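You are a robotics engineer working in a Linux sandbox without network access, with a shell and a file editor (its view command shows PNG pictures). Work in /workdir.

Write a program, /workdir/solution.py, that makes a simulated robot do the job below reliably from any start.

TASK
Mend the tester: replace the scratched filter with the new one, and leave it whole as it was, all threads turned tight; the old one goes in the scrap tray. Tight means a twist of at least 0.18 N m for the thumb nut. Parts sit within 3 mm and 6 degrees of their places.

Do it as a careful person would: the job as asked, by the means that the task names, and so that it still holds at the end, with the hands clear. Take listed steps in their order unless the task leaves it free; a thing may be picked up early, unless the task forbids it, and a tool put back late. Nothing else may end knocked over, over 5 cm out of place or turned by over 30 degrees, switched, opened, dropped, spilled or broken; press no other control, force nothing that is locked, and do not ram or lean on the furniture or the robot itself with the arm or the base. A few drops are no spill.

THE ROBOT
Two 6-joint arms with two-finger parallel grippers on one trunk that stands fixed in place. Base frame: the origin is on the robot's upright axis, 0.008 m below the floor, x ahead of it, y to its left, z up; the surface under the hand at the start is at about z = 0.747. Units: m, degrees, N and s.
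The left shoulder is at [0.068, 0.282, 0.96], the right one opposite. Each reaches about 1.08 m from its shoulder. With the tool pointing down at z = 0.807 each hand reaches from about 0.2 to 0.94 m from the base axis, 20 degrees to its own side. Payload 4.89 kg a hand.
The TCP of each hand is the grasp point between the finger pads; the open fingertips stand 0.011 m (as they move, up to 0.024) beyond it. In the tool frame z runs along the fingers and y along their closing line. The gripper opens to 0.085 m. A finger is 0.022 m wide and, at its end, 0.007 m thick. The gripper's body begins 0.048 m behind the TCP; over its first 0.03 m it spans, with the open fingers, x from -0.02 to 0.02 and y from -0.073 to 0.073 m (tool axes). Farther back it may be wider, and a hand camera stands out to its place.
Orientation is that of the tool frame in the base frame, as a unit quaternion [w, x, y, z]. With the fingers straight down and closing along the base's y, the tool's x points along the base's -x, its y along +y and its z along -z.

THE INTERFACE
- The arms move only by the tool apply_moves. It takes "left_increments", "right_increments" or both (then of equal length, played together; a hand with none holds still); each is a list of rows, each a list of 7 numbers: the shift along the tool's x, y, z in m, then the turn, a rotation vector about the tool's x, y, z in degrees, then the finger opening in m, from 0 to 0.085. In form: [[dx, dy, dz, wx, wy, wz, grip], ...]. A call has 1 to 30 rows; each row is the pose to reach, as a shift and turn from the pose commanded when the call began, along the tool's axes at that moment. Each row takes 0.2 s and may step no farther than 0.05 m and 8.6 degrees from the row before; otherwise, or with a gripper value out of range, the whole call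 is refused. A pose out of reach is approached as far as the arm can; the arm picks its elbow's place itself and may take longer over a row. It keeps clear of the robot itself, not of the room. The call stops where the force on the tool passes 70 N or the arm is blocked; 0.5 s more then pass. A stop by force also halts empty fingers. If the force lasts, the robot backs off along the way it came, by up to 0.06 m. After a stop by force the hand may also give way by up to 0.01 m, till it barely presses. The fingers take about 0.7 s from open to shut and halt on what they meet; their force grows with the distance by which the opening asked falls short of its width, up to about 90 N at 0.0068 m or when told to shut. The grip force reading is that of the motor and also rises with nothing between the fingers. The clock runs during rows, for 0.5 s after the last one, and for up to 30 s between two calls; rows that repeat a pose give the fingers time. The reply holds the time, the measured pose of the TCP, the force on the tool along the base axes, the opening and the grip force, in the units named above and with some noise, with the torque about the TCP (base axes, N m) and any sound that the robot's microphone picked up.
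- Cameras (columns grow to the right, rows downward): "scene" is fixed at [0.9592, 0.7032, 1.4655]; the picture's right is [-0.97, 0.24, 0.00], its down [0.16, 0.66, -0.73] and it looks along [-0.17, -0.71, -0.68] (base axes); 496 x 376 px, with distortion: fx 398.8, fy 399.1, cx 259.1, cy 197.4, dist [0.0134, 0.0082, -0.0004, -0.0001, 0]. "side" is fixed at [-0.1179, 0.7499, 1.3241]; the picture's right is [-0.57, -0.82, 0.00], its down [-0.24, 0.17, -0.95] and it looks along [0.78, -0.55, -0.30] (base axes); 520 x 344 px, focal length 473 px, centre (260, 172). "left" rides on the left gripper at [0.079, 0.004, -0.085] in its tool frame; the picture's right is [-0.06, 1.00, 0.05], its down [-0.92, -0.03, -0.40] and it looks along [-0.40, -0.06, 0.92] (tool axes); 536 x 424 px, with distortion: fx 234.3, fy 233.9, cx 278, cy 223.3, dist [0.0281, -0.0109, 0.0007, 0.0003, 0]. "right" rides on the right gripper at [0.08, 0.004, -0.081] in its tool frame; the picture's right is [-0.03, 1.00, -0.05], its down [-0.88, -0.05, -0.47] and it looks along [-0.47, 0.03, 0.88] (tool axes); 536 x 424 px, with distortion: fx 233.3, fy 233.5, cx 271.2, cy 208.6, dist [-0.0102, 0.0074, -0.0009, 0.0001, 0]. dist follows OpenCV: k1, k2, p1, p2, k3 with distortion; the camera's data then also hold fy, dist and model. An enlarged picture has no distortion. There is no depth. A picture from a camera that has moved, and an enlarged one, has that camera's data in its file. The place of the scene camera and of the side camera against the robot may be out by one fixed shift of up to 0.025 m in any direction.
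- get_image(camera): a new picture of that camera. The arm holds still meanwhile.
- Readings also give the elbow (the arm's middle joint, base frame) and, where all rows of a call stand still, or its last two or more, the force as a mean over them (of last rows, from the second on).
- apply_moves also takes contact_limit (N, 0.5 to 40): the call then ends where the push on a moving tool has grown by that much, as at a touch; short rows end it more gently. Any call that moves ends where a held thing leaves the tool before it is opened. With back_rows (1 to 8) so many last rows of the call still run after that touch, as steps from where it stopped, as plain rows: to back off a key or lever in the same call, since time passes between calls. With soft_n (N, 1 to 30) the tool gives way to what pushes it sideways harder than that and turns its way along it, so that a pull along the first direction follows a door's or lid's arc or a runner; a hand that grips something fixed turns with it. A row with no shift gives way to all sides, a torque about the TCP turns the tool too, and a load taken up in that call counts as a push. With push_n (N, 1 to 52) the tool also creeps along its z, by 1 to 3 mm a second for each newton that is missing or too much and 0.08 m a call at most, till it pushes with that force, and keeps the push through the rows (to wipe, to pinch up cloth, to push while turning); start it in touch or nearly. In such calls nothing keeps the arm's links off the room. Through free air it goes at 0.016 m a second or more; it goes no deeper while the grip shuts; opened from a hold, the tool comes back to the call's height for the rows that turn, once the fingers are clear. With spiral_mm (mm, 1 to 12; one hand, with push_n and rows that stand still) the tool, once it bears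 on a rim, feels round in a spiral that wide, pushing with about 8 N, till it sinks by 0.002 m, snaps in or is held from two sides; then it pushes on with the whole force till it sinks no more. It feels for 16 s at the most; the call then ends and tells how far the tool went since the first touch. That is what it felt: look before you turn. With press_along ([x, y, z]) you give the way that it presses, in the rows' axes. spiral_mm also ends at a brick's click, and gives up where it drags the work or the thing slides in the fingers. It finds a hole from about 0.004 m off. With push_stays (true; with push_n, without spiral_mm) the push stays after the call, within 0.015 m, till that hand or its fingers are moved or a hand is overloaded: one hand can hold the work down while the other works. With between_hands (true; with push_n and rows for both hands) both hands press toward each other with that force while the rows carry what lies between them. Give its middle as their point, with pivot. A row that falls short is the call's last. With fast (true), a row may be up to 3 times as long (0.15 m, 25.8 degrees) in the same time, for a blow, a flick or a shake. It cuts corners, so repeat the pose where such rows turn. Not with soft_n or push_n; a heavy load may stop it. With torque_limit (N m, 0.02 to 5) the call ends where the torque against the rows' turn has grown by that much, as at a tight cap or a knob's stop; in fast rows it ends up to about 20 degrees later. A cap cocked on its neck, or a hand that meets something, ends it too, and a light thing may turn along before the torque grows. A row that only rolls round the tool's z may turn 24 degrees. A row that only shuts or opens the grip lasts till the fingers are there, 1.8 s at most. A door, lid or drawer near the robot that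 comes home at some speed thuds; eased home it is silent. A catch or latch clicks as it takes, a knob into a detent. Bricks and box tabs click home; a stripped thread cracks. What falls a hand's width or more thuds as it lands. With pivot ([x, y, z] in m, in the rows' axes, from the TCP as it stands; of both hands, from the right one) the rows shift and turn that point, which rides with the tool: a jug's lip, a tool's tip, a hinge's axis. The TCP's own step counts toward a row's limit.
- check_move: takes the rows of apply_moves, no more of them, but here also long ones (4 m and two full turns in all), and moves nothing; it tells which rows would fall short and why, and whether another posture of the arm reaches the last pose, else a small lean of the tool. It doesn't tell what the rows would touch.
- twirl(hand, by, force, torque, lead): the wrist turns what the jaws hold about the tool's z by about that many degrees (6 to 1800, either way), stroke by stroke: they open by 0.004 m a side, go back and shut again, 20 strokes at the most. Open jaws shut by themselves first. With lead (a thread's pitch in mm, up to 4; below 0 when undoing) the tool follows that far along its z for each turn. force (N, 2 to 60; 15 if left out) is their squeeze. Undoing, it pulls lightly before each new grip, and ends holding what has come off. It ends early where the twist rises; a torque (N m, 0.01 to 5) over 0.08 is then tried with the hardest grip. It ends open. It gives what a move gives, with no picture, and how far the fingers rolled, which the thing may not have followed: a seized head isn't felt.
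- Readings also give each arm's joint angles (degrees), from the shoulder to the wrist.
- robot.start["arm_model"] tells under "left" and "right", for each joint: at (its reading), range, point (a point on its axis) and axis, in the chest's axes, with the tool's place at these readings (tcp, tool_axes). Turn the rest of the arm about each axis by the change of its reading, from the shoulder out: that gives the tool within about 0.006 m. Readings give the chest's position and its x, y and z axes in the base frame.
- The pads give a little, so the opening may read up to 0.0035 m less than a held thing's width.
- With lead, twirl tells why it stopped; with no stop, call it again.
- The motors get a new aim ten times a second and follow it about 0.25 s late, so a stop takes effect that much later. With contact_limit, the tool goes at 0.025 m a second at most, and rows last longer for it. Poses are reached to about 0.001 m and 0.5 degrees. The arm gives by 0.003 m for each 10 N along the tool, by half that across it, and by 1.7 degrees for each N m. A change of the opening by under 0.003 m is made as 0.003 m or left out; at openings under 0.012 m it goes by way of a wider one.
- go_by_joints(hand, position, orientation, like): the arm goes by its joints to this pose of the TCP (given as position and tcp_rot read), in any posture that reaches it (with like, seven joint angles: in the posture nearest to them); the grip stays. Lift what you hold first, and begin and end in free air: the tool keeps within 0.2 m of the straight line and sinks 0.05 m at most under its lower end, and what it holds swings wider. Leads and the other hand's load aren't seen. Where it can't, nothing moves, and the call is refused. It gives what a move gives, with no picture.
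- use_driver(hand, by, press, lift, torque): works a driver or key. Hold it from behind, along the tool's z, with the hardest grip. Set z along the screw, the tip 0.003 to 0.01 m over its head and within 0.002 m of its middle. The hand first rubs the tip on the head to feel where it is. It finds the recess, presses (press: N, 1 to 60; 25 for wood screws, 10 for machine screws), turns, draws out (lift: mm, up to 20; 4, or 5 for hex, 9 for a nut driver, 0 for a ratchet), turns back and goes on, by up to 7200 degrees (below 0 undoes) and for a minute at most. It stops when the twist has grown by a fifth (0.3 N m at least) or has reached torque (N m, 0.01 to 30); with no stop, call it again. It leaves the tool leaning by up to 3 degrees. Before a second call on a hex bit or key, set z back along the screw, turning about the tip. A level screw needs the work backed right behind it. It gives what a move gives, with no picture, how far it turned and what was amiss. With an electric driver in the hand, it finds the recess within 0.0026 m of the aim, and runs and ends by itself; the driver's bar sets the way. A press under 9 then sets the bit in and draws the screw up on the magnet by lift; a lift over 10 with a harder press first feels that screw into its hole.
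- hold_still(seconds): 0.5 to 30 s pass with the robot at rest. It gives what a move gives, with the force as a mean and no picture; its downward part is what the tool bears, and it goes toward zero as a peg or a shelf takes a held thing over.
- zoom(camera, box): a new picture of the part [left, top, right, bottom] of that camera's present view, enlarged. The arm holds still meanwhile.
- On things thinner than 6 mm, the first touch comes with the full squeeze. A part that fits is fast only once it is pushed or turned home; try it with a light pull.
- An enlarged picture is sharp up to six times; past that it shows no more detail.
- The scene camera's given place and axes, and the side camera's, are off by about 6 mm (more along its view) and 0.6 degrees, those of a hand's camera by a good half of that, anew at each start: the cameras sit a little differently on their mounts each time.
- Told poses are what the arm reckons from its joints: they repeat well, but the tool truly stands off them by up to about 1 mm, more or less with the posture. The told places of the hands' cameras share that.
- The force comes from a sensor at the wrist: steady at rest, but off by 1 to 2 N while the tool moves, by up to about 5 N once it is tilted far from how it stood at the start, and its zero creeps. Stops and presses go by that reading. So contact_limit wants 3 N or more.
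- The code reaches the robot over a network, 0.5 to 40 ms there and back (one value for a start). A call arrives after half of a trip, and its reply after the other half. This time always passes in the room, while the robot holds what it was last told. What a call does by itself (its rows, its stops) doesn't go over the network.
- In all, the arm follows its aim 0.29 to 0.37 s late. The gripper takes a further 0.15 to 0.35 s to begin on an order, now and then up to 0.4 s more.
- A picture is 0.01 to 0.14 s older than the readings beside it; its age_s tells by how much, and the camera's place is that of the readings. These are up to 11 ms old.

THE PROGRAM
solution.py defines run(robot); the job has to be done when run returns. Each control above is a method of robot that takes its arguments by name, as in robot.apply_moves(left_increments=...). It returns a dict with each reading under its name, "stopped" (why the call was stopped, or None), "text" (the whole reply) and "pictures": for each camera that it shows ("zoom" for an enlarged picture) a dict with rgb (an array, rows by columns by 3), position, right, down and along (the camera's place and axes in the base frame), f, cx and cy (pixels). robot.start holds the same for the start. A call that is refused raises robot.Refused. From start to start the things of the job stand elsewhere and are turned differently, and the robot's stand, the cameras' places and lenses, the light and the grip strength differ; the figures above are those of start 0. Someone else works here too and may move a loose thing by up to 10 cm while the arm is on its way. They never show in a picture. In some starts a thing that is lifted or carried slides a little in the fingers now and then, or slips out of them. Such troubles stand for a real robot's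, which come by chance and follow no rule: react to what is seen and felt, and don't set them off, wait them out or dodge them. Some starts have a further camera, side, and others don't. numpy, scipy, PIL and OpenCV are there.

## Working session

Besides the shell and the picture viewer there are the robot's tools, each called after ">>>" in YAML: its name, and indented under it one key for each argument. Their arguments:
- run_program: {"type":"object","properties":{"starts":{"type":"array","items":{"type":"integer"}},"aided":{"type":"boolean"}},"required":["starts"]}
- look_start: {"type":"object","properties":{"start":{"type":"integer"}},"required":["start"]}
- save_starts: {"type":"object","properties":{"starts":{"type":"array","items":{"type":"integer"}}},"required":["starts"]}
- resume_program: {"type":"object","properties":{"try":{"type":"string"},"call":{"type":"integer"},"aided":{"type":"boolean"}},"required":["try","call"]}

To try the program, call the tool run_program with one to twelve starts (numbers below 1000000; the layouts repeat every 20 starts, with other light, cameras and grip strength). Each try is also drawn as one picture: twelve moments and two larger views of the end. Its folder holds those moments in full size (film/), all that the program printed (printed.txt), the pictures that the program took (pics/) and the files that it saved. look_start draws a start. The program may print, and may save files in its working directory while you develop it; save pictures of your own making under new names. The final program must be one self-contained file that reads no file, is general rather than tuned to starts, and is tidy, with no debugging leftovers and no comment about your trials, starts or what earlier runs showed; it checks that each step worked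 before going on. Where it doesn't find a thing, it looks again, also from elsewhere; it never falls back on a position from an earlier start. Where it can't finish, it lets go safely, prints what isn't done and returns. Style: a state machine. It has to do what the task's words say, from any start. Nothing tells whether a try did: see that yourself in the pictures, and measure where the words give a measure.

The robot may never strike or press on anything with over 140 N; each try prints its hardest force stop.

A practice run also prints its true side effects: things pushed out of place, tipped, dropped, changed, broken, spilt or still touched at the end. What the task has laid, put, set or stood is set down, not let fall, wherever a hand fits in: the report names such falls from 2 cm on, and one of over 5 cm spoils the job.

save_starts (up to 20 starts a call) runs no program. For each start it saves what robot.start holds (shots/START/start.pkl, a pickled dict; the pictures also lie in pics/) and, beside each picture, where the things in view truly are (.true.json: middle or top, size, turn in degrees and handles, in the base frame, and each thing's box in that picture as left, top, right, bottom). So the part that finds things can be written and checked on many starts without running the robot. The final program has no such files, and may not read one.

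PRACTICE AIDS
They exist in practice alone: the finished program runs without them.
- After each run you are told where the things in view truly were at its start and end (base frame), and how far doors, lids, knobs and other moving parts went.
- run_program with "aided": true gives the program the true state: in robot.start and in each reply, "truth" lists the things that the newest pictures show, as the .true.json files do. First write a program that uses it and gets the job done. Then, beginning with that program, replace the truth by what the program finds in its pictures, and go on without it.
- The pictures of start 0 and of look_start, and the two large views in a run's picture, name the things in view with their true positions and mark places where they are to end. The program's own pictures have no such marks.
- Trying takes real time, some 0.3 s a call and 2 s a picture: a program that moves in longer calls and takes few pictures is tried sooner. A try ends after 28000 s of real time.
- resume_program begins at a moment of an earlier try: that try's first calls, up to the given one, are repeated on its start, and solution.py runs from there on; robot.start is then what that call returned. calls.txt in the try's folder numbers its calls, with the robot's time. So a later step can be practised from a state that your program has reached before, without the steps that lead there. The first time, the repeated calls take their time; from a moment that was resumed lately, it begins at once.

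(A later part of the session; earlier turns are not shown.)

```bash
cd /workdir && cat src/e_bench.py src/f_plan.py
```

```text
# ---------------------------------------------------------------- the bench

@dataclass(eq=False)
class Part(Body):
    """A part of the tester; its measures are in mm."""
    seat: tuple = ()       # its place on the base
    tips: tuple = ()       # heights over its foot at which the fingertips may take it, the best first
    mounted: bool = True

    @property
    def width(self):
        solid = self.shape.solids[0]
        return 2 * (solid.b or solid.a) * self.mm

    @property
    def asides(self):
        """How far from its middle it may be taken, the best first."""
        return (0,) if self.shape.round else (0, 0.025, -0.025, 0.05, -0.05)

    def holds(self, pitch, aside):
        """Its poses in the tool's frame, for a hand that leans by so many degrees about the closing line.

        A leaning pad takes a round part near its lowest corner. At a steep pitch the fingertips stay
        off the ground both when the part stands and when it lies.
        """
        steep, (across, up, _) = abs(pitch) > 30, np.abs(heading(pitch)) * FINGER_HALF_WIDTH
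        if self.shape.round:
            aside = np.sign(pitch) * (aside + min(across - 4.5 * MM, self.width / 2 - 2 * MM - across if steep else np.inf))
        for tips, roll in product(sorted(self.tips) if steep else self.tips, (0,) if self.shape.round else (0, 180)):
            R = hand_axes(roll) @ turn([0, pitch, 0])
            height = tips * self.mm + up if abs(pitch) < 90 else (self.shape.height - tips) * self.mm - up
            tip = UP * height + aside * hand_axes(roll)[:, 0]
            yield Pose(tip - R[:, 2] * fingertip(self.width), R).inverse()


class Bench:
    """Where everything is, as far as the robot knows."""

    def __init__(self, board):
        def pair(name, shape, z, tips):
            return [Part(name, shape, Pose(), seat=(x, 0, z), tips=tips) for x in (-STUD, STUD)]

        self.board = board
        self.base = Body("tester base", BASE, board.pose)
        self.tray = Body("scrap tray", TRAY, board.pose)
        self.nuts = pair("thumb nut", NUT, NUT_SEAT, (4.0, 1.8))
        self.tubes = pair("spacer tube", TUBE, TUBE_SEAT, (21.0, 36.0))
        self.bridge = Part("eyepiece bridge", BRIDGE, Pose(), seat=(0, 0, BRIDGE_SEAT), tips=(-5.0, 1.5, 3.5))
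        self.stage = Part("stage plate", STAGE, Pose(), seat=(0, 0, STAGE_SEAT), tips=(-5.0, 1.5, 3.5))
        self.old = Part("scratched filter", OLD_FILTER, Pose(), seat=(0, 0, POCKET_FLOOR), tips=(4.6, 7.0))
        self.new = Part("new filter", NEW_FILTER, board.pose, seat=self.old.seat, tips=(6.0, 7.0), mounted=False)
        self.stack = [*self.nuts, self.bridge, *self.tubes, self.stage]     # in the order in which they come off
        self.parts = [*self.stack, self.old, self.new]
        self.lost = [self.new, self.tray]
        self.sure = []     # things just seen from all round, which a single picture cannot put in doubt
        self.set_tester(board.pose, board.scale)

    @property
    def floor(self):
        return self.base.pose.p[2]

    @property
    def stud_top(self):
        return self.floor + STUD_TOP * self.base.mm

    @property
    def table(self):
        return replace(self.board, name="table", shape=TABLE)

    @property
    def away(self):
        """The direction across the board, away from the robot."""
        across = self.board.pose.R[:, 1]
        return across * np.sign(across @ self.board.pose.p)

    def tester(self):
        return [self.base] + [part for part in self.parts if part.mounted]

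    def loose(self):
        return [thing for thing in [self.tray, *self.parts] if thing not in self.tester() + self.lost]

    def things(self, *but):
        return [thing for thing in self.tester() + self.loose() if thing not in but]

    def obstacles(self, *but):
        """All that the hand must keep off: the things, the table, and the leaflet that leans behind the board."""
        foot = self.board.place(-UP * BOARD_THICKNESS) + self.away * (MAT_WIDTH + 8) * self.board.mm
        leaflet = Body("leaflet", LEAFLET, level(foot, bearing(self.away) - 90) @ Pose(R=turn([-30, 0, 0])))
        return [*self.things(*but), self.board, self.table, leaflet]

    def seat(self, part):
        return self.base.pose @ Pose(np.array(part.seat) * self.base.mm)

    def in_tray(self, part):
        return part is not self.tray and np.abs(self.tray.local(part.middle)).max() < 24

    def lose(self, thing):
        if thing in self.parts:
            thing.mounted = False
        if thing not in self.lost:
            self.lost.append(thing)

    # -------------------------------------------- the tester as a whole

    def set_tester(self, pose, scale):
        """Set the tester's pose and the kit's size, with the mounted parts right on their seats."""
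        self.base.pose = pose
        for thing in [self.base, *self.parts]:
            thing.scale = scale
        for part in self.tester()[1:]:
            part.pose = self.seat(part)

    def fit_tester(self, views, capture, size=0.0, camera=0.0):
        """Fit the tester's place to the views and, as far as asked, its level and size and the camera's mount."""
        bodies, origin = self.tester(), self.base.pose.p

        def build(x):
            R, growth = turn(UP * x[3]), 1 + x[4]
            return ([replace(body, pose=Pose(origin + x[:3] + R @ (body.pose.p - origin) * growth, R @ body.pose.R),
                             scale=body.scale * growth) for body in bodies], Pose(x[5:8], turn(x[8:])))

        spread = np.r_[2 * capture, 2 * capture, size * 6 * MM, 3.0, size * 0.03, camera * np.repeat([4 * MM, 0.4], 3)]
        moved, mount = build(fit(build, spread, views, self.things(*bodies), capture))
        for body, fitted in zip(bodies, moved):
            body.pose, body.scale = fitted.pose, fitted.scale
        return mount

    def tester_match(self, views):
        """How well the tester, as it is thought to stand, fits the views."""
        matches = [judge(body, views, self.things(body)) for body in self.tester() if not body.shape.round]
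        return sum(match.edges * match.seen for match in matches) / max(sum(match.seen for match in matches), 0.2)

    def seek_tester(self, views, radius, size=0.0):
        """Look for the tester on the board, within a radius of where it is thought to be."""
        start, scale, found = self.base.pose, self.base.scale, []
        shifts = disc(radius, 7 * MM)
        shifts = shifts[np.abs((start.p + shifts - self.board.pose.p) @ self.away) < 0.14]
        for _, motion in rate(self.tester(), views, shifts, np.arange(-90, 90, 5), 5 * MM):
            self.set_tester(motion @ start, scale)
            self.fit_tester(views, 6 * MM, size)
            found.append((self.tester_match(views), self.base.pose, self.base.scale))
        score, pose, scale = max(found + [(0.3, start, scale)], key=lambda entry: entry[0])
        note("seek_tester", [(round(f[0], 2), f[1].p.round(3)) for f in found])
        self.set_tester(pose, scale)
        return score > 0.3

    # -------------------------------------------- single things

    def settle(self, thing, views, capture):
        """The best fit of a thing near where it is thought to be, as far as its seat or the ground lets it move."""
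        others = [other for other in self.things() if other.pose is not thing.pose]
        if thing not in self.tester():
            spin = 0 if thing.shape.round and thing.pose.tilt < 1 else 5.0
            return refine(thing, views, others, [2 * capture, 2 * capture, 0, 0, 0, spin], capture)
        if thing.shape is not NUT:
            return refine(thing, views, others, [0.4 * MM, 0.4 * MM, 0, 0, 0, 0 if thing.shape.round else 0.5])
        starts = [thing.at(self.seat(thing).raised(height * MM)) for height in (0, 3, 6, 9)]
        return max((refine(start, views, others, [0.2 * MM, 0.2 * MM, 3 * MM, 0, 0, 0]) for start in starts),
                   key=lambda match: match.edges)

    def seek(self, thing, views, centre, radius):
        """Look for a lost thing that stands upright on the mat, within a radius."""
        others, matches = self.things(), []
        body = thing.at(level([*centre[:2], self.floor], thing.pose.yaw))
        for _, motion in rate([body], views, disc(radius, 1.3 * thing.shape.slop), thing.shape.yaws, thing.shape.slop, 6):
            match = self.settle(body.at(motion @ body.pose), views, 1.5 * thing.shape.slop)
            on_mat = self.board.distance(match.body.pose.p) < 1 * MM
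            note("seek", thing.name, match.body.pose.p.round(3), round(match.edges, 2), round(match.paint, 2), round(match.seen, 2))
            if match.good and on_mat and min(other.distance(match.body.middle) for other in others) > 6 * MM:
                matches.append(match)
        if matches:
            thing.pose = max(matches, key=lambda match: match.score).body.pose
            self.lost.remove(thing)

    def track(self, view, but):
        """Check the loose things that the view should show; those that have gone are lost."""
        for thing in self.loose():
            if thing is but or thing in self.sure or self.in_tray(thing) or view.pixels_per_metre(thing.middle) < 600:
                continue
            match = self.settle(thing, [view], 2 * MM)
            note("track", thing.name, ((match.body.pose.p - thing.pose.p) * 1e3).round(1), round(match.edges, 2), round(match.paint, 2), round(match.seen, 2))
            fewest = 0.12 if thing.shape is TUBE else 0.3 if match.paint > 0.4 else 0.55
            if match.seen > 0.6 and match.edges < fewest:
                self.lose(thing)
            elif match.seen > 0.5 and match.good and view.pixels_per_metre(thing.middle) > 1100:
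                thing.pose = match.body.pose

    def grounds(self, thing, spots):
        """The spots, each at every level at which the thing could lie there."""
        spots = spots[(spots - self.board.pose.p) @ self.away < (MAT_WIDTH + 10) * self.board.mm]
        bodies, found = [self.table, self.board, *self.things()], []
        for body in bodies:
            for solid in body.shape.solids:
                if body.pose.tilt < 10 and (solid.b or solid.a) > 4:
                    over = solid.beside(body.local(spots)) < thing.shape.solids[0].a
                    found.append(lifted(spots[over, :2], body.place([solid.x, solid.y, solid.z1])[2]))
        found = np.vstack(found)
        return found[np.all([body.distance(found + 4 * MM * UP) > 0 for body in bodies], axis=0)]

    def guesses(self, thing, views, centre, radius):
        """Where and how a lost thing may lie within a radius, fitted to the views; the best first."""
        shape, tile, rated = thing.shape, 0.09, []
        views = [view.without([self.board, *self.things()]) for view in views]
        stances = [(0, 0)] + [(0, 180)] * (shape in (NUT, BRIDGE))
        stances += [(yaw, 90) for yaw in {TUBE: range(0, 180, 10), NUT: range(0, 360, 20)}.get(shape, ())]
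        for spot in disc(radius, tile) + [*centre[:2], self.floor]:
            shifts = self.grounds(thing, spot + disc(min(0.72 * tile, radius), 1.3 * shape.slop)) - spot
            for body in (thing.resting(spot, *stance) for stance in stances if len(shifts)):
                rated += [(score, body.at(motion @ body.pose))
                          for score, motion in rate([body], views, shifts, shape.yaws, shape.slop, 2, 48)]
        picked = [thing]
        for _, body in sorted(rated, key=lambda entry: -entry[0]):
            if len(picked) < 20 and sum(norm(body.middle - other.middle) < 0.02 for other in picked) < 5:
                picked.append(body)
        spread = np.repeat([3 * shape.slop, 8.0], 3)
        matches = [refine(body, views, self.things(), spread, 1.5 * shape.slop) for body in picked]
        for match in matches:     # a thing at rest neither floats nor sinks in
            match.edges *= ramp(abs(gaps(match.body, self.obstacles()).min()), 10 * MM, 2.5 * MM)
        return sorted(matches, key=lambda match: -match.score)


def find_board(views):
    """The green work board; its rails tell which way round it lies."""
    mat = Body("work board", MAT, level([0.75, 0.0, 0.752]), 0.96)
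    matches = []
    for _, motion in rate([mat], views, disc(0.45, 0.02), np.arange(-180, 0, 4), 0.014, keep=2):
        for flip in (0, 180):
            def build(x, pose=motion @ mat.pose @ level((0, 0, 0), flip)):
                return [Body(mat.name, BOARD, level(pose.p + x[:3], pose.yaw + x[3]), mat.scale + x[4])], Pose()

            board = build(fit(build, [0.02, 0.02, 6 * MM, 3.0, 0.03], views, [], 0.016))[0][0]
            matches.append(judge(board, views, []))
    note("boards", [(m.body.pose.p.round(3), round(m.body.pose.yaw), round(m.edges, 2), round(m.paint, 2)) for m in matches])
    return max(matches, key=lambda match: match.score, default=Match(mat))


# ---------------------------------------------------------------- planning

class Goal(Enum):
    BENCH = "taken off and set aside"
    TRAY = "put in the scrap tray"
    SEAT = "fitted"


@dataclass
class Plan:
    """One transfer: the hand, its hold on the part, its poses to pick it up and to let it go, and where the part goes."""
    hand: Hand
    hold: Pose
    pick: Pose
    place: Pose
    goal: Goal
    target: Pose


class Planner:
    """Finds hand poses, parking places and paths that keep clear of things."""

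    def __init__(self, bench):
        self.bench = bench
        self.failed = []     # hand poses that did not work, and that others are preferred to

    def headroom(self, pose, on_tester):
        """How far a part has to rise from this pose to be free."""
        return self.bench.stud_top + 6 * MM - pose.p[2] if on_tester else 0.03

    def stance(self, hand, part, pose, hold, on_tester):
        """The roomiest hand pose that holds the part at this pose, or None."""
        obstacles, options = self.bench.obstacles(part), []
        for twin in part.at(pose).twins():
            tool = twin @ hold.inverse()
            if hand.reaches(tool) and hand.reaches(tool.raised(self.headroom(pose, on_tester)), spare=0.0):
                failures = sum(norm(tool.p - bad.p) < 0.01 and norm(turn_vector(tool.R.T @ bad.R)) < 25 for bad in self.failed)
                options.append((0.15 * (hand.posture(tool)[0] / 180) ** 2 + 0.5 * failures, tool))
        best, least = None, np.inf
        for cost, tool in options:
            room = gaps(Body("hand", hand_shape(round((part.width + 2 * GAP) / MM)), tool), obstacles)
            cost += (ramp(room, 0.02, 0.0) ** 2).sum()
            if cost < least and room.min() > 0:
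                best, least = tool, cost
        return best

    def rail_places(self):
        board = self.bench.board
        return [board.pose @ level(np.array([np.mean(RAILS) - out, side - 4, RAIL_HEIGHT]) * board.mm, flip)
                for out in (0, 18) for side in (-50, 50) for flip in (0, 180)]

    def is_free(self, part, pose):
        return (gaps(part.at(pose), self.bench.things(part)).min() > 0.012
                and all(norm((pose.p - bad.p)[:2]) > 0.03 for bad in self.failed))

    def parking(self, part):
        """Places for a part, the best first: plates on the rails, else on the mat, else before the board."""
        bench, board = self.bench, self.bench.board
        if not part.shape.round:
            yield from self.rail_places()
        others = [*bench.things(part), replace(board, shape=Shape(BOARD.solids[1:])),
                  *(bench.stage.at(pose) for pose in self.rail_places()[::2])]
        half = np.abs(part.shape.hull[:, :2]).max(0) + 8
        rows = [(y, 0.0) for y in np.linspace(-1, 1, 15) * (MAT_WIDTH - half[1])]
        rows.append((-bench.away @ board.pose.R[:, 1] * (MAT_WIDTH + half[1] + 25), -BOARD_THICKNESS))
        spots = board.place([(x, y, z) for x in np.linspace(-1, 1, 45) * (MAT_LENGTH - half[0] - 40) for y, z in rows])
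        outline = lifted(part.shape.solids[0].outline(20.0)[0], 6) * part.mm @ board.pose.R.T
        room = np.min([other.distance(spots[:, None] + outline).min(1) for other in others], axis=0)
        cost = (np.linalg.norm(spots - bench.base.pose.p, axis=1) + 0.5 * spots[:, 0] + 5 * np.maximum(0.05 - room, 0)
                + 0.2 * (spots[:, 2] < board.pose.p[2] - 5 * MM) + np.where(room > 0.02, 0, np.inf))
        while cost.min() < np.inf:
            spot = spots[np.argmin(cost)]
            cost[np.linalg.norm(spots - spot, axis=1) < 0.03] = np.inf
            yield from (level(spot, board.pose.yaw + flip) for flip in ((0,) if part.shape.round else (0, 180)))

    def targets(self, part, goal, tilt):
        tray = self.bench.tray
        if goal is Goal.SEAT:
            return [self.bench.seat(part)]
        if goal is Goal.TRAY:
            return [tray.pose.raised(TRAY_FLOOR * tray.mm)]
        places = self.parking(part)
        if tilt:
            places = (part.resting(pose.p, yaw, tilt).pose for pose in places for yaw in (0, 60, -60, 180)[:1 + tilt % 180])
        return (pose for pose in places if self.is_free(part, pose))

    def transfers(self, hands, part, start, mounted, goal, tilt):
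        """The ways to take the part from a pose to the goal in one go, leaving it at this tilt; the best first."""
        middle = (start.tilt + tilt) / 2 * part.shape.round
        pitches = dict.fromkeys(sense * (middle + more) for more in (0, 9, -9, 18, -18, 27, -27) for sense in (1, -1))
        if (mounted and part.shape in (NUT, OLD_FILTER)) or (goal is Goal.SEAT and part.shape is NUT):
            pitches = [0]
        for aside, pitch, hand in product(part.asides, pitches, hands):
            for hold in part.holds(pitch, aside):
                pick = self.stance(hand, part, start, hold, mounted)
                for target in self.targets(part, goal, tilt) if pick else ():
                    place = self.stance(hand, part, target, hold, goal is Goal.SEAT)
                    if place:
                        yield Plan(hand, hold, pick, place, goal, target)

    def first_of(self, hands, part, start, mounted, legs):
        """The first of the transfers that make these legs, each a goal and a tilt; or None."""
        for plan in islice(self.transfers(hands, part, start, mounted, *legs[0]), 40):
            if len(legs) == 1 or self.first_of(hands, part, plan.target, False, legs[1:]):
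                return plan
        return None

    def plan(self, hands, part, goal):
        """The next transfer, or None. A toppled part is righted by quarter turns; a hemmed-in one first goes into the open."""
        tilt = 90 * round(part.pose.tilt / 90) * part.shape.round
        legs = [(Goal.BENCH, less) for less in range(tilt - 90, -1, -90)] or [(goal, 0)]
        return (self.first_of(hands, part, part.pose, part.mounted, legs)
                or self.first_of(hands, part, part.pose, part.mounted, [(Goal.BENCH, tilt), *legs]))

    def onward(self, plan):
        """The rest of the transfer, for the hold and the bench as they are now; at worst, the part is set aside."""
        hand, part = plan.hand, plan.hand.load
        for goal in (plan.goal, Goal.BENCH):
            kept = [plan.target] if goal is Goal.BENCH and self.is_free(part, plan.target) else []
            for target in chain(kept, self.targets(part, goal, round(plan.target.tilt))):
                place = self.stance(hand, part, target, hand.hold, goal is Goal.SEAT)
                if place:
                    return replace(plan, place=place, goal=goal, target=target)
        raise Trouble(f"there is no place for the {part.name}")

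    def route(self, hand, goal):
        """The corners of the lowest clear way to the goal: up, across and down."""
        obstacles, start = self.bench.obstacles(hand.load), hand.pose

        def room(pose):
            return np.min([gaps(body, obstacles) for body in hand.bodies(pose)], axis=0)

        wanted = np.clip(np.minimum(room(start), room(goal)) - 1 * MM, 8 * MM, 18 * MM)
        top = self.bench.floor + 0.3
        for z in [*np.arange(min(start.p[2], goal.p[2]), top, 0.02), top]:
            one, two = (pose if pose.p[2] >= z else hand.within_reach(pose.at_height(z)) for pose in (start, goal))
            if all((room(pose) > wanted).all() for pose in hand.line(one, two, 0.02, 12.0)):
                break
        return [pose for pose in (one, two) if pose is not start and pose is not goal] + [goal]

    def vantages(self, hand, point):
        """Hand poses from which the camera sees a point from all round, none of them near the wall."""
        bench = self.bench
        above = Pose(point, FINGERS_DOWN).at_height(bench.stud_top)
        for roll, shift in ((100, (0.01, 0, 0.06)), (0, (-0.08, 0.11, 0.1)), (0, (-0.08, -0.11, 0.1)), (-100, (0.01, 0, 0.06))):
            direction = hand.arm_bearing(above)[0] + roll
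            spot = level(above.p, direction)(shift)
            spot -= bench.away * max((spot - bench.board.pose.p) @ bench.away - 0.07, 0.0)
            yield hand.within_reach(Pose(spot, hand_axes(direction)), 8 * MM)
```

```bash
cd /workdir && cat src/g_job.py; cat dev/build.py
```

```text
# ---------------------------------------------------------------- the job

THREAD, PITCH = 8 * MM, 1.25 * MM   # how far a nut runs on its stud, in all and in one turn
TIGHT, TIGHT_ENOUGH = 0.29, 0.23    # N m
PATIENCE = 16                       # attempts and setbacks at one step


class State(Enum):
    SURVEY = auto()
    CHOOSE = auto()
    SEARCH = auto()
    APPROACH = auto()
    GRASP = auto()
    UNSCREW = auto()
    PRY = auto()
    LIFT = auto()
    CARRY = auto()
    SET_DOWN = auto()
    INSERT = auto()
    START_THREAD = auto()
    SCREW = auto()
    TIGHTEN = auto()
    RELEASE = auto()
    VERIFY = auto()
    RECOVER = auto()
    GIVE_UP = auto()
    WITHDRAW = auto()
    END = auto()


class Job:
    """The state machine; each state has a method of its name, which returns the next state."""

    def __init__(self, robot):
        link = Link(robot)
        self.hands = [Hand(link, side) for side in ("left", "right")]     # the working one first
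        self.bench = self.planner = self.plan = None
        self.steps = []           # the parts still to be moved, each with its goal
        self.delivered = False    # whether the part of the first step was let go at its goal
        self.attempts = 0

    @property
    def hand(self):
        return self.hands[0]

    @property
    def part(self):
        return self.steps[0][0] if self.steps else None

    @property
    def goal(self):
        return self.steps[0][1]

    def run(self, state=State.SURVEY):
        while state is not State.END:
            note("STATE", state.name, self.part and self.part.name, self)
            try:
                state = getattr(self, state.name.lower())()
            except Trouble as trouble:
                print(f"{state.name.lower()}: {trouble}")
                note("TROUBLE", trouble)
                state = State.END if state in (State.GIVE_UP, State.WITHDRAW) else State.RECOVER
            self.attempts += state in (State.APPROACH, State.SEARCH, State.RECOVER)
            if self.attempts > PATIENCE:
                state, self.attempts = State.GIVE_UP, 0

    # -------------------------------------------- moving and looking

    def travel(self, goal):
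        hand = self.hand
        for corner in self.planner.route(hand, goal):
            stopped = hand.move(corner, step=0.025 if hand.load else 0.035, rest=2 * (corner is goal))
            if stopped:
                raise Trouble(f"stopped on the way: {stopped}")
        if norm(hand.pose.p - goal.p) > 5 * MM:
            raise Trouble("the arm fell short")

    def hover(self, pose, z):
        """Go over the pose, with the fingertips or the load's foot at the level z."""
        self.travel(self.hand.within_reach(self.hand.above(pose, z), 1 * MM))

    def clear(self, pose):
        """Go straight to where the empty hand, over this pose, is just clear of the part."""
        top = self.bench.stud_top if self.part.mounted else self.part.top
        self.hand.move(self.hand.within_reach(self.hand.above(pose, top + 6 * MM), 0.0), step=0.015)

    def rise(self, z):
        """Go straight up till the hand and its load are above the level z."""
        hand = self.hand
        goal = hand.above(hand.aim, z)
        if goal.p[2] > hand.aim.p[2] and hand.move(hand.within_reach(goal, 0.0), step=5 * MM, contact_limit=7.0):
            raise Trouble("the hand was stopped on its way up")

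    def look_round(self, point, *bodies):
        views = []
        for pose in self.planner.vantages(self.hand, point):
            self.travel(pose)
            views.append(self.hand.look(*bodies))
        return views

    def calibrate(self, size=0.0):
        """Learn how the camera sits on the hand, from views all round the tester."""
        hand, bench = self.hand, self.bench
        views = self.look_round(bench.base.pose.p, *bench.tester())
        mount = bench.fit_tester(views, 6 * MM, size, camera=1.0)
        for view in views:
            view.camera = view.camera @ mount
        note("calibrated", hand.side, (mount.p * 1e3).round(1), turn_vector(mount.R).round(2), bench.tester_match(views), bench.base.scale)
        if bench.tester_match(views) < 0.45:
            raise Trouble("the tester is not where it seemed to be")
        hand.mount, hand.calibrated = hand.mount @ mount, True

    def touch_eyepiece(self):
        """Feel how high the tester truly stands, which the camera alone cannot tell."""
        hand, bench = self.hand, self.bench
        direction = hand.arm_bearing(hand.pose)[0]
        rim = bench.bridge.place(UP * BRIDGE.height) - EYEPIECE_RIM * bench.bridge.mm * heading(direction)
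        contact = Pose(rim + UP * fingertip(0.0), hand_axes(direction))
        hand.grip(0.0)
        self.travel(contact.raised(0.012))
        if not hand.lower(contact.raised(-0.012)):
            raise Trouble("the eyepiece was not felt")
        error = UP * (hand.pose.p - contact.p)[2]
        note("touch", error)
        bench.set_tester(bench.base.pose.moved(error), bench.base.scale)
        hand.mount = hand.mount @ Pose(error @ (hand.pose @ hand.bracket).R)
        hand.move(contact.raised(0.03))

    def check_tester(self):
        """Measure the tester's place from where the hand is; it is lost if it is not seen there."""
        bench = self.bench
        if bench.base not in bench.sure:
            views = [self.hand.look(*bench.tester())]
            note("tester", bench.base.pose.p * 1e3, round(bench.base.pose.yaw, 2))
            bench.fit_tester(views, 2.5 * MM)
            note("tester", bench.base.pose.p * 1e3, round(bench.base.pose.yaw, 2), round(bench.tester_match(views), 2))
            if bench.tester_match(views) < 0.4:
                bench.lose(bench.base)

    def check(self, thing):
        """Measure a thing's place from where the hand is; it is lost if it is not seen there."""
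        bench = self.bench
        if thing not in bench.sure and not bench.lost:
            match = bench.settle(thing, [self.hand.look(thing)], 3 * MM)
            note("check", thing.name, ((match.body.pose.p - thing.pose.p) * 1e3).round(2), round(match.edges, 2), round(match.paint, 2), round(match.seen, 2))
            if match.good:
                thing.pose = match.body.pose
            else:
                bench.lose(thing)

    def thread_left(self, look=False):
        """How far the held nut is above its seat."""
        hand, nut = self.hand, self.part
        if look:
            match = self.bench.settle(nut, [hand.look(nut)], 0.0)
            note("nut", ((match.body.pose.p - nut.pose.p) * 1e3).round(2), round(match.edges, 2))
            if match.good:
                hand.hold = hand.pose.inverse() @ nut.pose.at_height(match.body.pose.p[2])
        note("left", round(((hand.pose @ hand.hold).p[2] - self.bench.seat(nut).p[2]) * 1e3, 2))
        return (hand.pose @ hand.hold).p[2] - self.bench.seat(nut).p[2]

    def found_on_seat(self, part):
        """Whether a part that was last known over its seat is on it."""
        bench = self.bench
        if part not in bench.parts or norm((part.pose.p - bench.seat(part).p)[:2]) > 0.01:
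            return False
        part.pose, part.mounted = bench.seat(part), True
        match = bench.settle(part, self.look_round(part.middle, part, part.at(part.pose.raised(0.01))), 0.0)
        note("seat", round(match.edges, 2), round(match.paint, 2), round(match.seen, 2))
        part.pose, part.mounted = match.body.pose, match.good
        return part.mounted

    def found_near(self, thing, centre, radius):
        """Look round a place for a thing, and then closely at whatever looks like it."""
        bench, tried = self.bench, []
        area = Body("area", Shape([Solid("", 0, 60, radius / MM)]), level([*centre[:2], bench.floor]))
        for guess in bench.guesses(thing, self.look_round(centre, area), centre, radius):
            body = guess.body
            if guess.score > 0.25 and len(tried) < 4 and all(norm(body.middle - middle) > 0.02 for middle in tried):
                tried.append(body.middle)
                views = self.look_round(body.middle, *(body.at(body.pose.moved(shift)) for shift in disc(0.025, 0.025)))
                match = bench.guesses(body, views, body.middle, 0.02)[0]
                note("guess", body.middle.round(3), round(guess.score, 2), match.body.middle.round(3), round(match.body.pose.tilt), round(match.edges, 2), round(match.paint, 2), round(match.seen, 2), REC.things(thing.name))
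                if match.good and match.edges > 0.5:
                    thing.pose = match.body.plain_pose()
                    return True
        return False

    # -------------------------------------------- states

    def survey(self):
        """Find the board, the tester, the new filter and the tray, and choose the working hand."""
        board = find_board([hand.look() if self.attempts else hand.first_view for hand in self.hands]).body.pose
        views = {}
        for hand in self.hands:
            aside = (0.17 + 0.04 * (self.attempts % 2)) * hand.sign * np.sign(board.R[1, 0]) * board.R[:, 0]
            spot = board.p + aside + [-0.05 - 0.04 * (self.attempts % 3), 0, 0.3]
            hand.move(hand.within_reach(Pose(spot, FINGERS_DOWN), 0.02), rest=2)
            views[hand] = hand.look()
        both = list(views.values())
        board = find_board(both)
        bench = self.bench = Bench(board.body)
        self.planner = Planner(bench)
        if not board.good or not bench.seek_tester(both, 0.36, size=1.0):
            raise Trouble("the tester was not found")
        work = [bench.seat(nut).p + 0.05 * UP for nut in bench.nuts] + [bench.board.place([np.mean(RAILS), 0, 50])]
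        self.hands.sort(key=lambda hand: -min(hand.slack(Pose(point, FINGERS_DOWN)) for point in work))
        self.hands[1].move(self.hands[1].home)
        self.calibrate(size=1.0)
        self.touch_eyepiece()
        views[self.hand].camera = views[self.hand].told @ self.hand.mount
        board = replace(bench.board, pose=bench.board.pose.at_height(bench.floor), scale=bench.base.scale)
        bench.board = refine(board, both, bench.things(), [0.01, 0.01, 0, 0, 0, 2], 6 * MM).body
        for thing in (bench.tray, bench.new):
            bench.seek(thing, both, bench.board.pose.p, 0.4)
        self.steps = [*((part, Goal.BENCH) for part in bench.stack), (bench.old, Goal.TRAY),
                      *((part, Goal.SEAT) for part in [bench.new, *reversed(bench.stack)])]
        self.attempts = 0
        return State.CHOOSE

    def choose(self):
        """Tick off the step if it has worked, and go on to what is due."""
        bench, part = self.bench, self.part
        if bench.lost:
            return State.SEARCH
        if self.delivered and part.mounted == (self.goal is Goal.SEAT) and bench.in_tray(part) == (self.goal is Goal.TRAY):
            self.steps.pop(0)
            self.planner.failed.clear()
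            self.attempts = 0
        self.delivered = False
        return State.APPROACH if self.steps else State.WITHDRAW

    def search(self):
        """Find a lost thing: where it was last known, then farther round, then all over the board and before it."""
        bench, thing = self.bench, self.bench.lost[0]
        self.rise(bench.stud_top + 0.01)
        if thing is bench.base:
            found = bench.seek_tester(self.look_round(thing.middle), 0.15)
            if found:
                bench.fit_tester(self.look_round(thing.middle, *bench.tester()), 3 * MM)
        else:
            places = [(thing.middle, 0.1), (thing.middle, 0.21)]
            places += [(bench.board.place([x, 0, 0]) - bench.away * out, 0.21) for out in (0.03, 0.25) for x in (180, -180)]
            found = self.found_on_seat(thing) or any(self.found_near(thing, *place) for place in places)
        if not found:
            self.attempts += PATIENCE // 3
            raise Trouble(f"the {thing.name} was not found")
        if thing in bench.parts and norm(thing.pose.p - bench.seat(thing).p) < 2.5 * MM:
            thing.mounted = True
        bench.lost.remove(thing)
        bench.sure.append(thing)
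        return State.CARRY if self.hand.load else State.CHOOSE

    def approach(self):
        """Plan the transfer, go over the part and measure where it is."""
        bench, part, planned = self.bench, self.part, replace(self.part)
        plan = self.plan = self.planner.plan(self.hands, part, self.goal)
        if not plan and self.goal is Goal.TRAY and bench.in_tray(part):     # it has slipped into a corner of the tray
            self.delivered = True
            return State.CHOOSE
        if not plan:
            bench.lose(part)
            raise Trouble(f"no hand can get at the {part.name}")
        note("plan", plan.hand.side, plan.goal.name, plan.hold.p * 1e3, plan.hand.posture(plan.pick), plan.hand.posture(plan.place), plan.target.p)
        if plan.hand is not self.hand:
            self.travel(self.hand.home)
            self.hands.reverse()
        if not self.hand.calibrated:
            self.calibrate()
        if self.hand.width > part.width + 3 * GAP:
            self.hand.unclasp(part)
        self.hover(plan.pick, bench.stud_top + 0.025 if part.mounted else part.top + 0.035)
        bench.track(self.hand.look(), part)
        if part.mounted:
            self.check_tester()
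        self.check(part)
        shift, angle = part.offset(planned)
        if bench.lost or shift > 6 * MM or angle > 5:
            return State.CHOOSE
        plan.pick = part.pose @ planned.pose.inverse() @ plan.pick
        return State.GRASP

    def grasp(self):
        hand, part, plan, bench = self.hand, self.part, self.plan, self.bench
        bench.sure.clear()
        self.planner.failed.append(plan.pick)
        hand.unclasp(part)
        self.clear(plan.pick)
        hand.lower(plan.pick, step=5 * MM)
        if norm(hand.pose.p - plan.pick.p) > 2.5 * MM:
            raise Trouble(f"the fingers met something on the way to the {part.name}")
        hand.unloaded = hand.feel()[2]
        hand.clasp(part, LIGHT if part.shape is NUT else FIRM)
        self.planner.failed.pop()
        hand.load, hand.hold = part, plan.hold
        if part.mounted and part.shape is NUT:
            return State.SCREW if self.goal is Goal.SEAT else State.UNSCREW
        return State.PRY if part.mounted and part in (bench.old, bench.new) else State.LIFT

    def unscrew(self):
        """Ease the nut while pressing the tester down, then turn it past the thread's end and try it with a light pull."""
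        hand, nut = self.hand, self.part
        hand.clasp(nut, HARD)
        hand.push(4 * MM)
        hand.roll(max(hand.sweep(-1), -30.0), step=3.0)
        hand.push(-4 * MM)
        for _ in range(16):
            hand.regrip(hand.sweep(1), LIGHT)
            hand.roll(hand.sweep(-1), PITCH)
            if self.thread_left() > THREAD + PITCH and self.thread_left(look=True) > THREAD - 2 * MM and not hand.held_back():
                return State.LIFT
        raise Trouble("the thumb nut does not come off")

    def pry(self):
        """Free the filter; where it sits tight, lever it out so that the base stays down."""
        hand, pick = self.hand, self.hand.aim
        if not hand.held_back():
            return State.LIFT
        hand.clasp(self.part, HARD)
        for degrees in (11, 15, -15):
            heel = np.array([-np.sign(degrees) * FINGER_HALF_WIDTH, 0, fingertip(self.part.width)])
            levered = pick @ Pose(heel, turn([0, degrees, 0])) @ Pose(-heel)
            hand.move(levered.raised(-1 * MM), step=0.5 * MM, rest=2)
            hand.move(hand.aim.at_height(hand.pose.p[2]))
            note(REC.things(self.part.name), REC.things("tester base"))
            if not hand.held_back():
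                hand.move(hand.aim.raised(4 * MM))
                hand.move(pick.raised(0.012), step=2 * MM)
                return State.LIFT
        hand.move(pick, step=0.5 * MM)
        raise Trouble(f"the {self.part.name} does not come out")

    def lift(self):
        hand, part = self.hand, self.part
        height = self.planner.headroom(hand.pose @ hand.hold, part.mounted)
        stopped = hand.move(hand.aim.raised(height), step=5 * MM, contact_limit=6.0)
        if stopped or not hand.grips(part) or (part.mounted and hand.burden() > 3.8):
            raise Trouble(f"the {part.name} did not come free")
        part.mounted = False
        return State.CARRY

    def carry(self):
        """Bring the part over its place, and see that neither the place nor the hold has changed on the way."""
        hand, part, bench = self.hand, self.part, self.bench
        for _ in range(4):
            if bench.lost:
                return State.SEARCH
            plan = self.plan = self.planner.onward(self.plan)
            threading = plan.goal is Goal.SEAT and part.shape is NUT
            if threading:
                plan.place = Pose(plan.place.p, hand_axes(hand.arm_bearing(plan.place)[0] + Arm.ROLL_LIMIT - 3))
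            self.hover(plan.place, bench.stud_top + 0.012 if plan.goal is Goal.SEAT else part.at(plan.target).bottom + 0.035)
            bench.track(hand.look(), part)
            slid = hand.load_has_slid()
            if slid and threading:
                plan.goal = Goal.BENCH
            if not slid and not bench.lost:
                return State.INSERT if plan.goal is Goal.SEAT else State.SET_DOWN
        raise Trouble(f"the {part.name} keeps sliding")

    def set_down(self):
        hand, place = self.hand, self.plan.place
        hand.move(place.raised(0.03), step=0.015)
        if hand.lower(place.raised(8 * MM), step=5 * MM) or not hand.lower(place.raised(-0.015)):
            self.planner.failed.append(place)
            raise Trouble(f"the {self.part.name} cannot be set down there")
        note("down", (hand.pose.p - place.p) * 1e3)
        return State.RELEASE

    def insert(self):
        """Lower the part onto the studs or into the pocket; where it catches, wiggle it."""
        hand, part, plan, bench = self.hand, self.part, self.plan, self.bench
        if not part.shape.round:     # a plate hides the tester
            across = bench.base.pose.R[:, 1]
            self.travel(hand.pose.moved(-0.075 * across * np.sign(across @ hand.pose.p)))
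        self.check_tester()
        if bench.lost:
            return State.SEARCH
        plan.place, plan.target = bench.seat(part) @ plan.target.inverse() @ plan.place, bench.seat(part)
        tips = plan.place.p[2] + bench.stud_top - plan.target.p[2]     # the hand's level when the part meets the studs
        home = tips - 1.5 * MM if part.shape is NUT else plan.place.p[2] + 2.2 * MM
        stages = [(tips - 0.015, 1 * MM), (plan.place.p[2] + 7 * MM, 5 * MM), (plan.place.p[2] - 5 * MM, 1 * MM)]
        aim, reaches = plan.place.at_height(tips + 4 * MM), [1.0, 1.4, 1.8, 2.4, 3.0]
        while True:
            hand.move(aim, step=0.015, rest=1)
            hand.sink(aim, stages)
            note("down", (hand.pose.p - plan.place.p) * 1e3, (hand.pose.p[2] - tips) * 1e3)
            if hand.pose.p[2] < home:
                break
            if not reaches:
                raise Trouble(f"the {part.name} does not go into its place")
            hand.wiggle(reaches.pop(0) * MM)
            aim = Pose(hand.pose.p, aim.R)
        part.mounted = True
        if part is bench.new:
            hand.push(6 * MM)
            hand.push(-6 * MM)
        return State.START_THREAD if part.shape is NUT else State.RELEASE

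    def start_thread(self):
        """Turn the nut on the stud's end till the thread holds it against a light pull."""
        hand = self.hand
        for stroke in range(4):
            hand.push((0.7 if stroke < 2 else 1.8) * MM)
            met = hand.roll(hand.sweep(1), PITCH, torque_limit=0.1)
            hand.regrip(hand.sweep(-1), LIGHT)
            if (met or stroke) and hand.held_back():
                return State.SCREW
        self.part.mounted = False
        raise Trouble("the thread does not take the thumb nut")

    def screw(self):
        """Run the nut down, slowly for the last turns, till it meets the bridge."""
        hand = self.hand
        left = self.thread_left(look=True)
        for _ in range(24):
            free = (left - 1.6 * MM) / PITCH * 360
            degrees, step = (free, 23.5) if free > 40 else (150.0, 5.0)
            met = hand.roll(min(hand.sweep(1), degrees), PITCH, step, torque_limit=0.1)
            left = self.thread_left(look=bool(met))
            if met and left < 1.5 * MM:
                return State.TIGHTEN
            if left < -2.5 * MM:
                break
            if met or hand.sweep(1) < 20:
                hand.regrip(hand.sweep(-1), LIGHT)
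        raise Trouble("the thumb nut does not run down")

    def tighten(self):
        """Twist the nut home by small steps, pressing the tester down so that it does not turn along."""
        hand, twist = self.hand, 0.0
        hand.unclasp(self.part)
        hand.roll(min(hand.sweep(1) - 60.0, 0.0) // 30 * 30)
        zero = hand.torque
        hand.clasp(self.part, HARD)
        hand.push(6 * MM)
        for _ in range(22):
            hand.roll(2.0 if twist < 0.2 else 1.2)
            twist = max(twist, hand.torque - zero)
            if twist > TIGHT:
                break
        note("twist", round(twist, 2), REC.things("thumb nut"), REC.things("tester base"))
        hand.push(-5 * MM)
        if twist < TIGHT_ENOUGH:
            raise Trouble("the thumb nut is not tight yet")
        return State.RELEASE

    def release(self):
        hand, part, plan = self.hand, self.part, self.plan
        if not hand.grips(part):
            raise Trouble(f"the {part.name} slipped out")
        part.pose = plan.target.moved((part.at(hand.pose @ hand.hold).middle - part.at(plan.target).middle) * [1, 1, 0])
        hand.unclasp(part)
        hand.load = None
        self.delivered = plan.goal is self.goal and plan.target.tilt < 1
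        self.bench.sure.clear()
        self.clear(hand.aim)
        return State.VERIFY

    def verify(self):
        """Look whether the part has stayed where it was put."""
        hand, part = self.hand, self.part
        hand.move(hand.within_reach(hand.aim.raised(0.025), 1 * MM), step=0.015, rest=2)
        if self.plan.goal is Goal.TRAY:
            self.check(self.bench.tray)
        if part.mounted:
            self.check_tester()
        self.check(part)
        return State.CHOOSE

    def recover(self):
        """After a setback: get clear, and set down whatever is still held so as to take it anew."""
        hand, part, bench = self.hand, self.hand.load, self.bench
        if not self.steps:
            hand.move(hand.within_reach(hand.pose.at_height(hand.home.p[2])))
            return State.SURVEY
        bench.sure.clear()
        hand.feel()
        if part and not hand.grips(part):
            part.pose, hand.load = hand.pose @ hand.hold, None
            bench.lose(part)
        elif part and part.mounted:
            hand.lower(hand.pose.raised((bench.seat(part).p - (hand.pose @ hand.hold).p)[2]), step=1.5 * MM)
            hand.load = None
        if not hand.load:
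            hand.grip(max(hand.width, self.part.width) + 2 * GAP)
        self.rise(bench.stud_top + 0.01)
        if hand.load:
            self.plan.goal = Goal.BENCH
        return State.CARRY if hand.load else State.CHOOSE

    def give_up(self):
        """Say what is not done, and set down whatever is still held."""
        hand = self.hand
        for part, goal in self.steps:
            print(f"Not done: the {part.name} was not {goal.value}.")
        if not self.steps:
            print("Not done: the tester was not found, and nothing was changed.")
            return State.END
        if hand.load and not hand.load.mounted:
            with suppress(Trouble):
                self.hover(self.planner.onward(replace(self.plan, goal=Goal.BENCH)).place, self.bench.floor + 0.04)
            hand.move(hand.above(hand.aim, self.bench.table.top), step=3 * MM, contact_limit=TOUCH)
        hand.grip(hand.width + 2 * GAP)
        hand.load = None
        self.rise(self.bench.stud_top + 0.01)
        return State.WITHDRAW

    def withdraw(self):
        self.travel(self.hand.home)
        return State.END


def run(robot):
    Job(robot).run()
"""build.py [final] | [exp=FILE] [resume=RUN:CALL[:STATE]]"""
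import sys,glob,re,pickle,base64,zlib
src=''.join(open(f).read() for f in sorted(glob.glob('/workdir/src/[a-z]_*.py')))
A=dict(a.split('=') if '=' in a else (a,1) for a in sys.argv[1:])
if 'final' in A: src=re.sub(r'(?m)^ *note\(.*\n','',src)
else:
    if 'exp' in A: src+='\n'+open(A['exp']).read()
    if 'resume' in A:
        run,n,*st=A['resume'].split(':'); S=[]
        with open(f'/workdir/runs/{run}/snap.pkl','rb') as f:
            while True:
                try: S.append(pickle.load(f))
                except EOFError: break
        s=[s for s in S if s[0]==int(n)][0]
        first=sorted(glob.glob('/workdir/runs/*_'+run.split('_')[1]+'/rec.pkl'))
        start=[o for o in (pickle.load(open(f,'rb'))[2] for f in first) if 'arm_model' in o and o['clock']==0][-1]
        start['pictures']={k:v for k,v in start['pictures'].items() if k in('left','right')}
        src+='\nRESUME=%r\n'%base64.b64encode(zlib.compress(pickle.dumps((s[0],st[0] if st else s[1],s[2],start)))); print('resume',s[:2])
    src+=open('/workdir/dev/hook.py').read()
open('/workdir/solution.py','w').write(src); compile(src,'solution.py','exec'); print(len(src.splitlines()),'lines')
```

```bash
cd /workdir && cp -r src dev/src_ctx5 && cat dev/ed.py && cat dev/hook.py && cat dev/sum.sh && sed -n 1,60p dev/t_drop.py
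```

```text
def edit(p,*pairs):
    p='/workdir/'+p; s=open(p).read()
    for a,b in pairs:
        if isinstance(a,tuple):
            i=s.index(a[0]); k=s.index(a[1],i+1) if a[1] else len(s); s=s[:i]+b+s[k:]
        else:
            assert a in s,(p,a); s=s.replace(a,b)
    open(p,'w').write(s)

# ======== development wrapper ========
import pickle as _pk, time as _tm, traceback as _tb, io as _io, base64 as _b64, zlib as _z
np.set_printoptions(suppress=True,linewidth=250,precision=4,legacy='1.25')
_LOG=open('log.txt','w'); _SNAP=open('snap.pkl','wb')
class _P(_pk.Pickler):
    def persistent_id(s,o):
        if isinstance(o,Link): return ('link',)
        if isinstance(o,View): return ('view',)
        if isinstance(o,type) and globals().get(o.__name__) is o: return ('g',o.__name__)
        if isinstance(o,Shape):
            for k,v in globals().items():
                if v is o: return ('g',k)
def _restore(data,link):
    class U(_pk.Unpickler):
        def persistent_load(s,p): return link if p[0]=='link' else None if p[0]=='view' else globals()[p[1]]
    return U(_io.BytesIO(data)).load()
def _brief(x):
    if isinstance(x,list) and x and isinstance(x[0],dict): return [(t.get('centre',t.get('top')),t.get('yaw'),t.get('tilt')) for t in x]
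    return x
def note(*a):
    if a[0]=='STATE':
        job=a[-1]; b=_io.BytesIO(); _P(b).dump(job); _pk.dump((REC.n,a[1],b.getvalue()),_SNAP); _SNAP.flush(); a=a[:-1]+(f'@{REC.n}',)
        if REC.truth and job.part and a[1] in('GRASP','CHOOSE','RECOVER','SET_DOWN','INSERT'):
            ts=REC.things(job.part.name)
            if ts:
                t=min(ts,key=lambda t:norm(job.part.middle-t['centre'])); a+=('err',((job.part.middle-t['centre'])*1e3).round(1),'tilt',t['tilt'])
    print(*map(_brief,a),file=_LOG,flush=True)
class _Rec:
    def __init__(s,robot):
        s._r=robot; s.start=robot.start; s.Refused=robot.Refused; s.n=0; s.truth=robot.start.get('truth')
        s.f=open('rec.pkl','wb'); s._dump('start',{},robot.start); s.t0=_tm.time()
    def _dump(s,name,kw,o):
        o=dict(o); o['n']=s.n; o.pop('text',None)
        if 'pictures' in o: o['pictures']={c:{**p,'rgb':cv2.imencode('.jpg',np.ascontiguousarray(p['rgb']),[cv2.IMWRITE_JPEG_QUALITY,96,cv2.IMWRITE_JPEG_SAMPLING_FACTOR,cv2.IMWRITE_JPEG_SAMPLING_FACTOR_444])[1]} for c,p in o['pictures'].items()}
        _pk.dump((name,kw,o),s.f); s.f.flush()
    def things(s,name): return [t for t in (s.truth or []) if t['name']==name]
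    def __getattr__(s,name):
        def f(**kw):
            if s.n>1400 or _tm.time()-s.t0>9000: raise RuntimeError('dev cap')
            try: o=getattr(s._r,name)(**kw)
            except s.Refused as e:
                s.n+=1; note('   REFUSED',name,e); s._dump(name,kw,{'refused':str(e)}); raise
            s.n+=1; s._dump(name,kw,o)
            if o.get('truth'): s.truth=o['truth']
            if name in('zoom','get_image'): note(f'   #{s.n} {name}',*kw.values()); return o
            h=kw.get('hand') or ('left' if 'left_increments' in kw else 'right')
            rows=kw.get(h+'_increments',[[0]*7]); r=rows[-1]
            ex={k:v for k,v in o.items() if not k.startswith(('left','right','chest','stopped ')) and k not in('text','pictures','truth','clock') and v is not None}
            note(f"   #{s.n} t={o['clock']} {h[0]} n={len(rows)} [{r[0]*1e3:.1f} {r[1]*1e3:.1f} {r[2]*1e3:.1f}|{r[3]:.0f} {r[4]:.0f} {r[5]:.0f}|{r[6]*1e3:.1f}]",
                 *[f'{k[:4]}={v}' for k,v in kw.items() if 'incr' not in k],'%.1f %.1f %.1f'%tuple(np.array(o[h+'_position'])*1e3),'F',*o.get(h+'_mean force',o[h+'_contact_force']),'Tz',o[h+'_ft_torque'][2],'w',round(o[h+'_width']*1e3,1),o[h+'_gripper_force'],'j',round(o[h+'_joint angles'][6]),*[f'{k}:{str(v)[11:18]+str(v)[29:75] if k=="stopped" else str(v)[:60]}' for k,v in ex.items()])
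            return o
        return f
_run=run
def run(robot):
    global REC
    REC=_Rec(robot)
    try:
        if 'RESUME' in globals():
            n,state,data,start=_pk.loads(_z.decompress(_b64.b64decode(RESUME))); REC.n=n
            for p in start['pictures'].values(): p['rgb']=cv2.imdecode(p['rgb'],1)
            REC.start={**start,**robot.start,'pictures':start['pictures']}; link=Link(REC); job=_restore(data,link)
            for h in job.hands: h.first_view=View(start['pictures'][h.side])
            fresh=Job(REC)
            for k,v in vars(fresh).items(): vars(job).setdefault(k,v)
            job.link=link
            if 'experiment' in globals(): experiment(job)
            else: job.run(State[state])
        else: _run(REC)
    except Exception:
        note(_tb.format_exc()); print(_tb.format_exc()[-600:])
    note('real time',round(_tm.time()-REC.t0),'cpu',round(_tm.process_time()))
#!/bin/bash
# summary of a run: troubles, searches, twists, pecks
for d in /workdir/runs/$1_start*; do
 echo "== $(basename $d) $(tail -1 $d/log.txt) twist $(grep '^twist' $d/log.txt | awk '{printf "%s ",$2}')"
 awk '/^STATE/{ if(st=="INSERT" && n>1) print "  pecks",n,cur; st=$2; cur=$0; n=0 } /^down/{n++} /^TROUBLE/{print "  ",substr(cur,7,45),"->",$0} /^STATE (SEARCH|GIVE_UP)/{print "  ",$0} /Traceback/{print}' $d/log.txt
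done
exec(open('/workdir/dev/env.py').read())
def note(*a): pass
STARTS={}
def hands_of(run,side):
    if run not in STARTS:
        s=pickle.load(open(f'/workdir/runs/{run}/rec.pkl','rb'))[2]; s['pictures']={c:pic(s,c) for c in('left','right')}; STARTS[run]=s
    class R: start=STARTS[run]
    l=Link(R); return sorted([Hand(l,s) for s in('left','right')],key=lambda h:h.side!=side)
def solve(P,hands,p,g):
    out=[]
    for _ in range(5):
        try: pl=P.plan(hands,p,g)
        except Trouble as t: pl=None
        if not pl: return out+['FAIL']
        if pl.hand is not hands[0]: hands.reverse()
        tip=pl.hold.inverse()([0,0,fingertip(p.width)])/p.mm
        out.append(f'{pl.goal.name}:{pl.hand.side[0]} lean{norm(pl.hand.posture(pl.pick)[1]):.0f}>{norm(pl.hand.posture(pl.place)[1]):.0f} tip{tip[0]:.0f},{tip[2]:.0f}')
        p.pose=pl.target; p.mounted=pl.goal is Goal.SEAT
        if pl.goal is g and (p.pose.tilt<30): break
    return out
def cases():
    for c in pickle.load(open('/workdir/dev/cases.pkl','rb')):
        if not c['ok']: continue
        b=Bench(Body('board',BOARD,Pose(*c['board']),c['bs'])); b.set_tester(Pose(*c['base']),c['scale']); b.tray.pose=Pose(*c['tray']); b.new.pose=Pose(*c['new']); b.lost=[]
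        P=Planner(b); hands=hands_of(c['run'],c['side']); steps=[*((p,Goal.BENCH) for p in b.stack),(b.old,Goal.TRAY),(b.new,Goal.SEAT)]
        name=f"{c['run']}:{c['n']}"
        if sys.argv[1:] and name not in sys.argv: continue
        for p,g in steps[:c['k']]: solve(P,hands,p,g)
        p,g=steps[c['k']]; p.pose=Pose(*c['pose']); p.mounted=False
        for q in b.loose():
            if q is not p and gaps(p,[q]).min()<-2*MM: b.lost.append(q)
        yield name,P,hands,p,g
    for run in('018_start16','018_start17','018_start24','018_start30'):
        if sys.argv[1:] and run not in sys.argv: continue
        r=Run(run); r.S=[s for s in r.S if s[1]=='APPROACH'][-1:]; j=r.job(r.S[0][0]); f=Bench(j.bench.board)
        for p,q in zip(j.bench.parts,f.parts): p.tips=q.tips
        yield run,Planner(j.bench),j.hands,j.part,j.goal
if __name__=='__main__':
  for name,P,hands,p,g in cases():
    t0=time.time(); b=P.bench; info=(name,p.name.split()[1],round(p.pose.tilt),b.base.local(p.middle).round()); o=solve(P,hands,p,g)
    if len(o)>1 or o==['FAIL'] or 'lean0>0' not in o[0]: print(*info,*o,f'{time.time()-t0:.0f}s',sep=' | ',flush=True)
```

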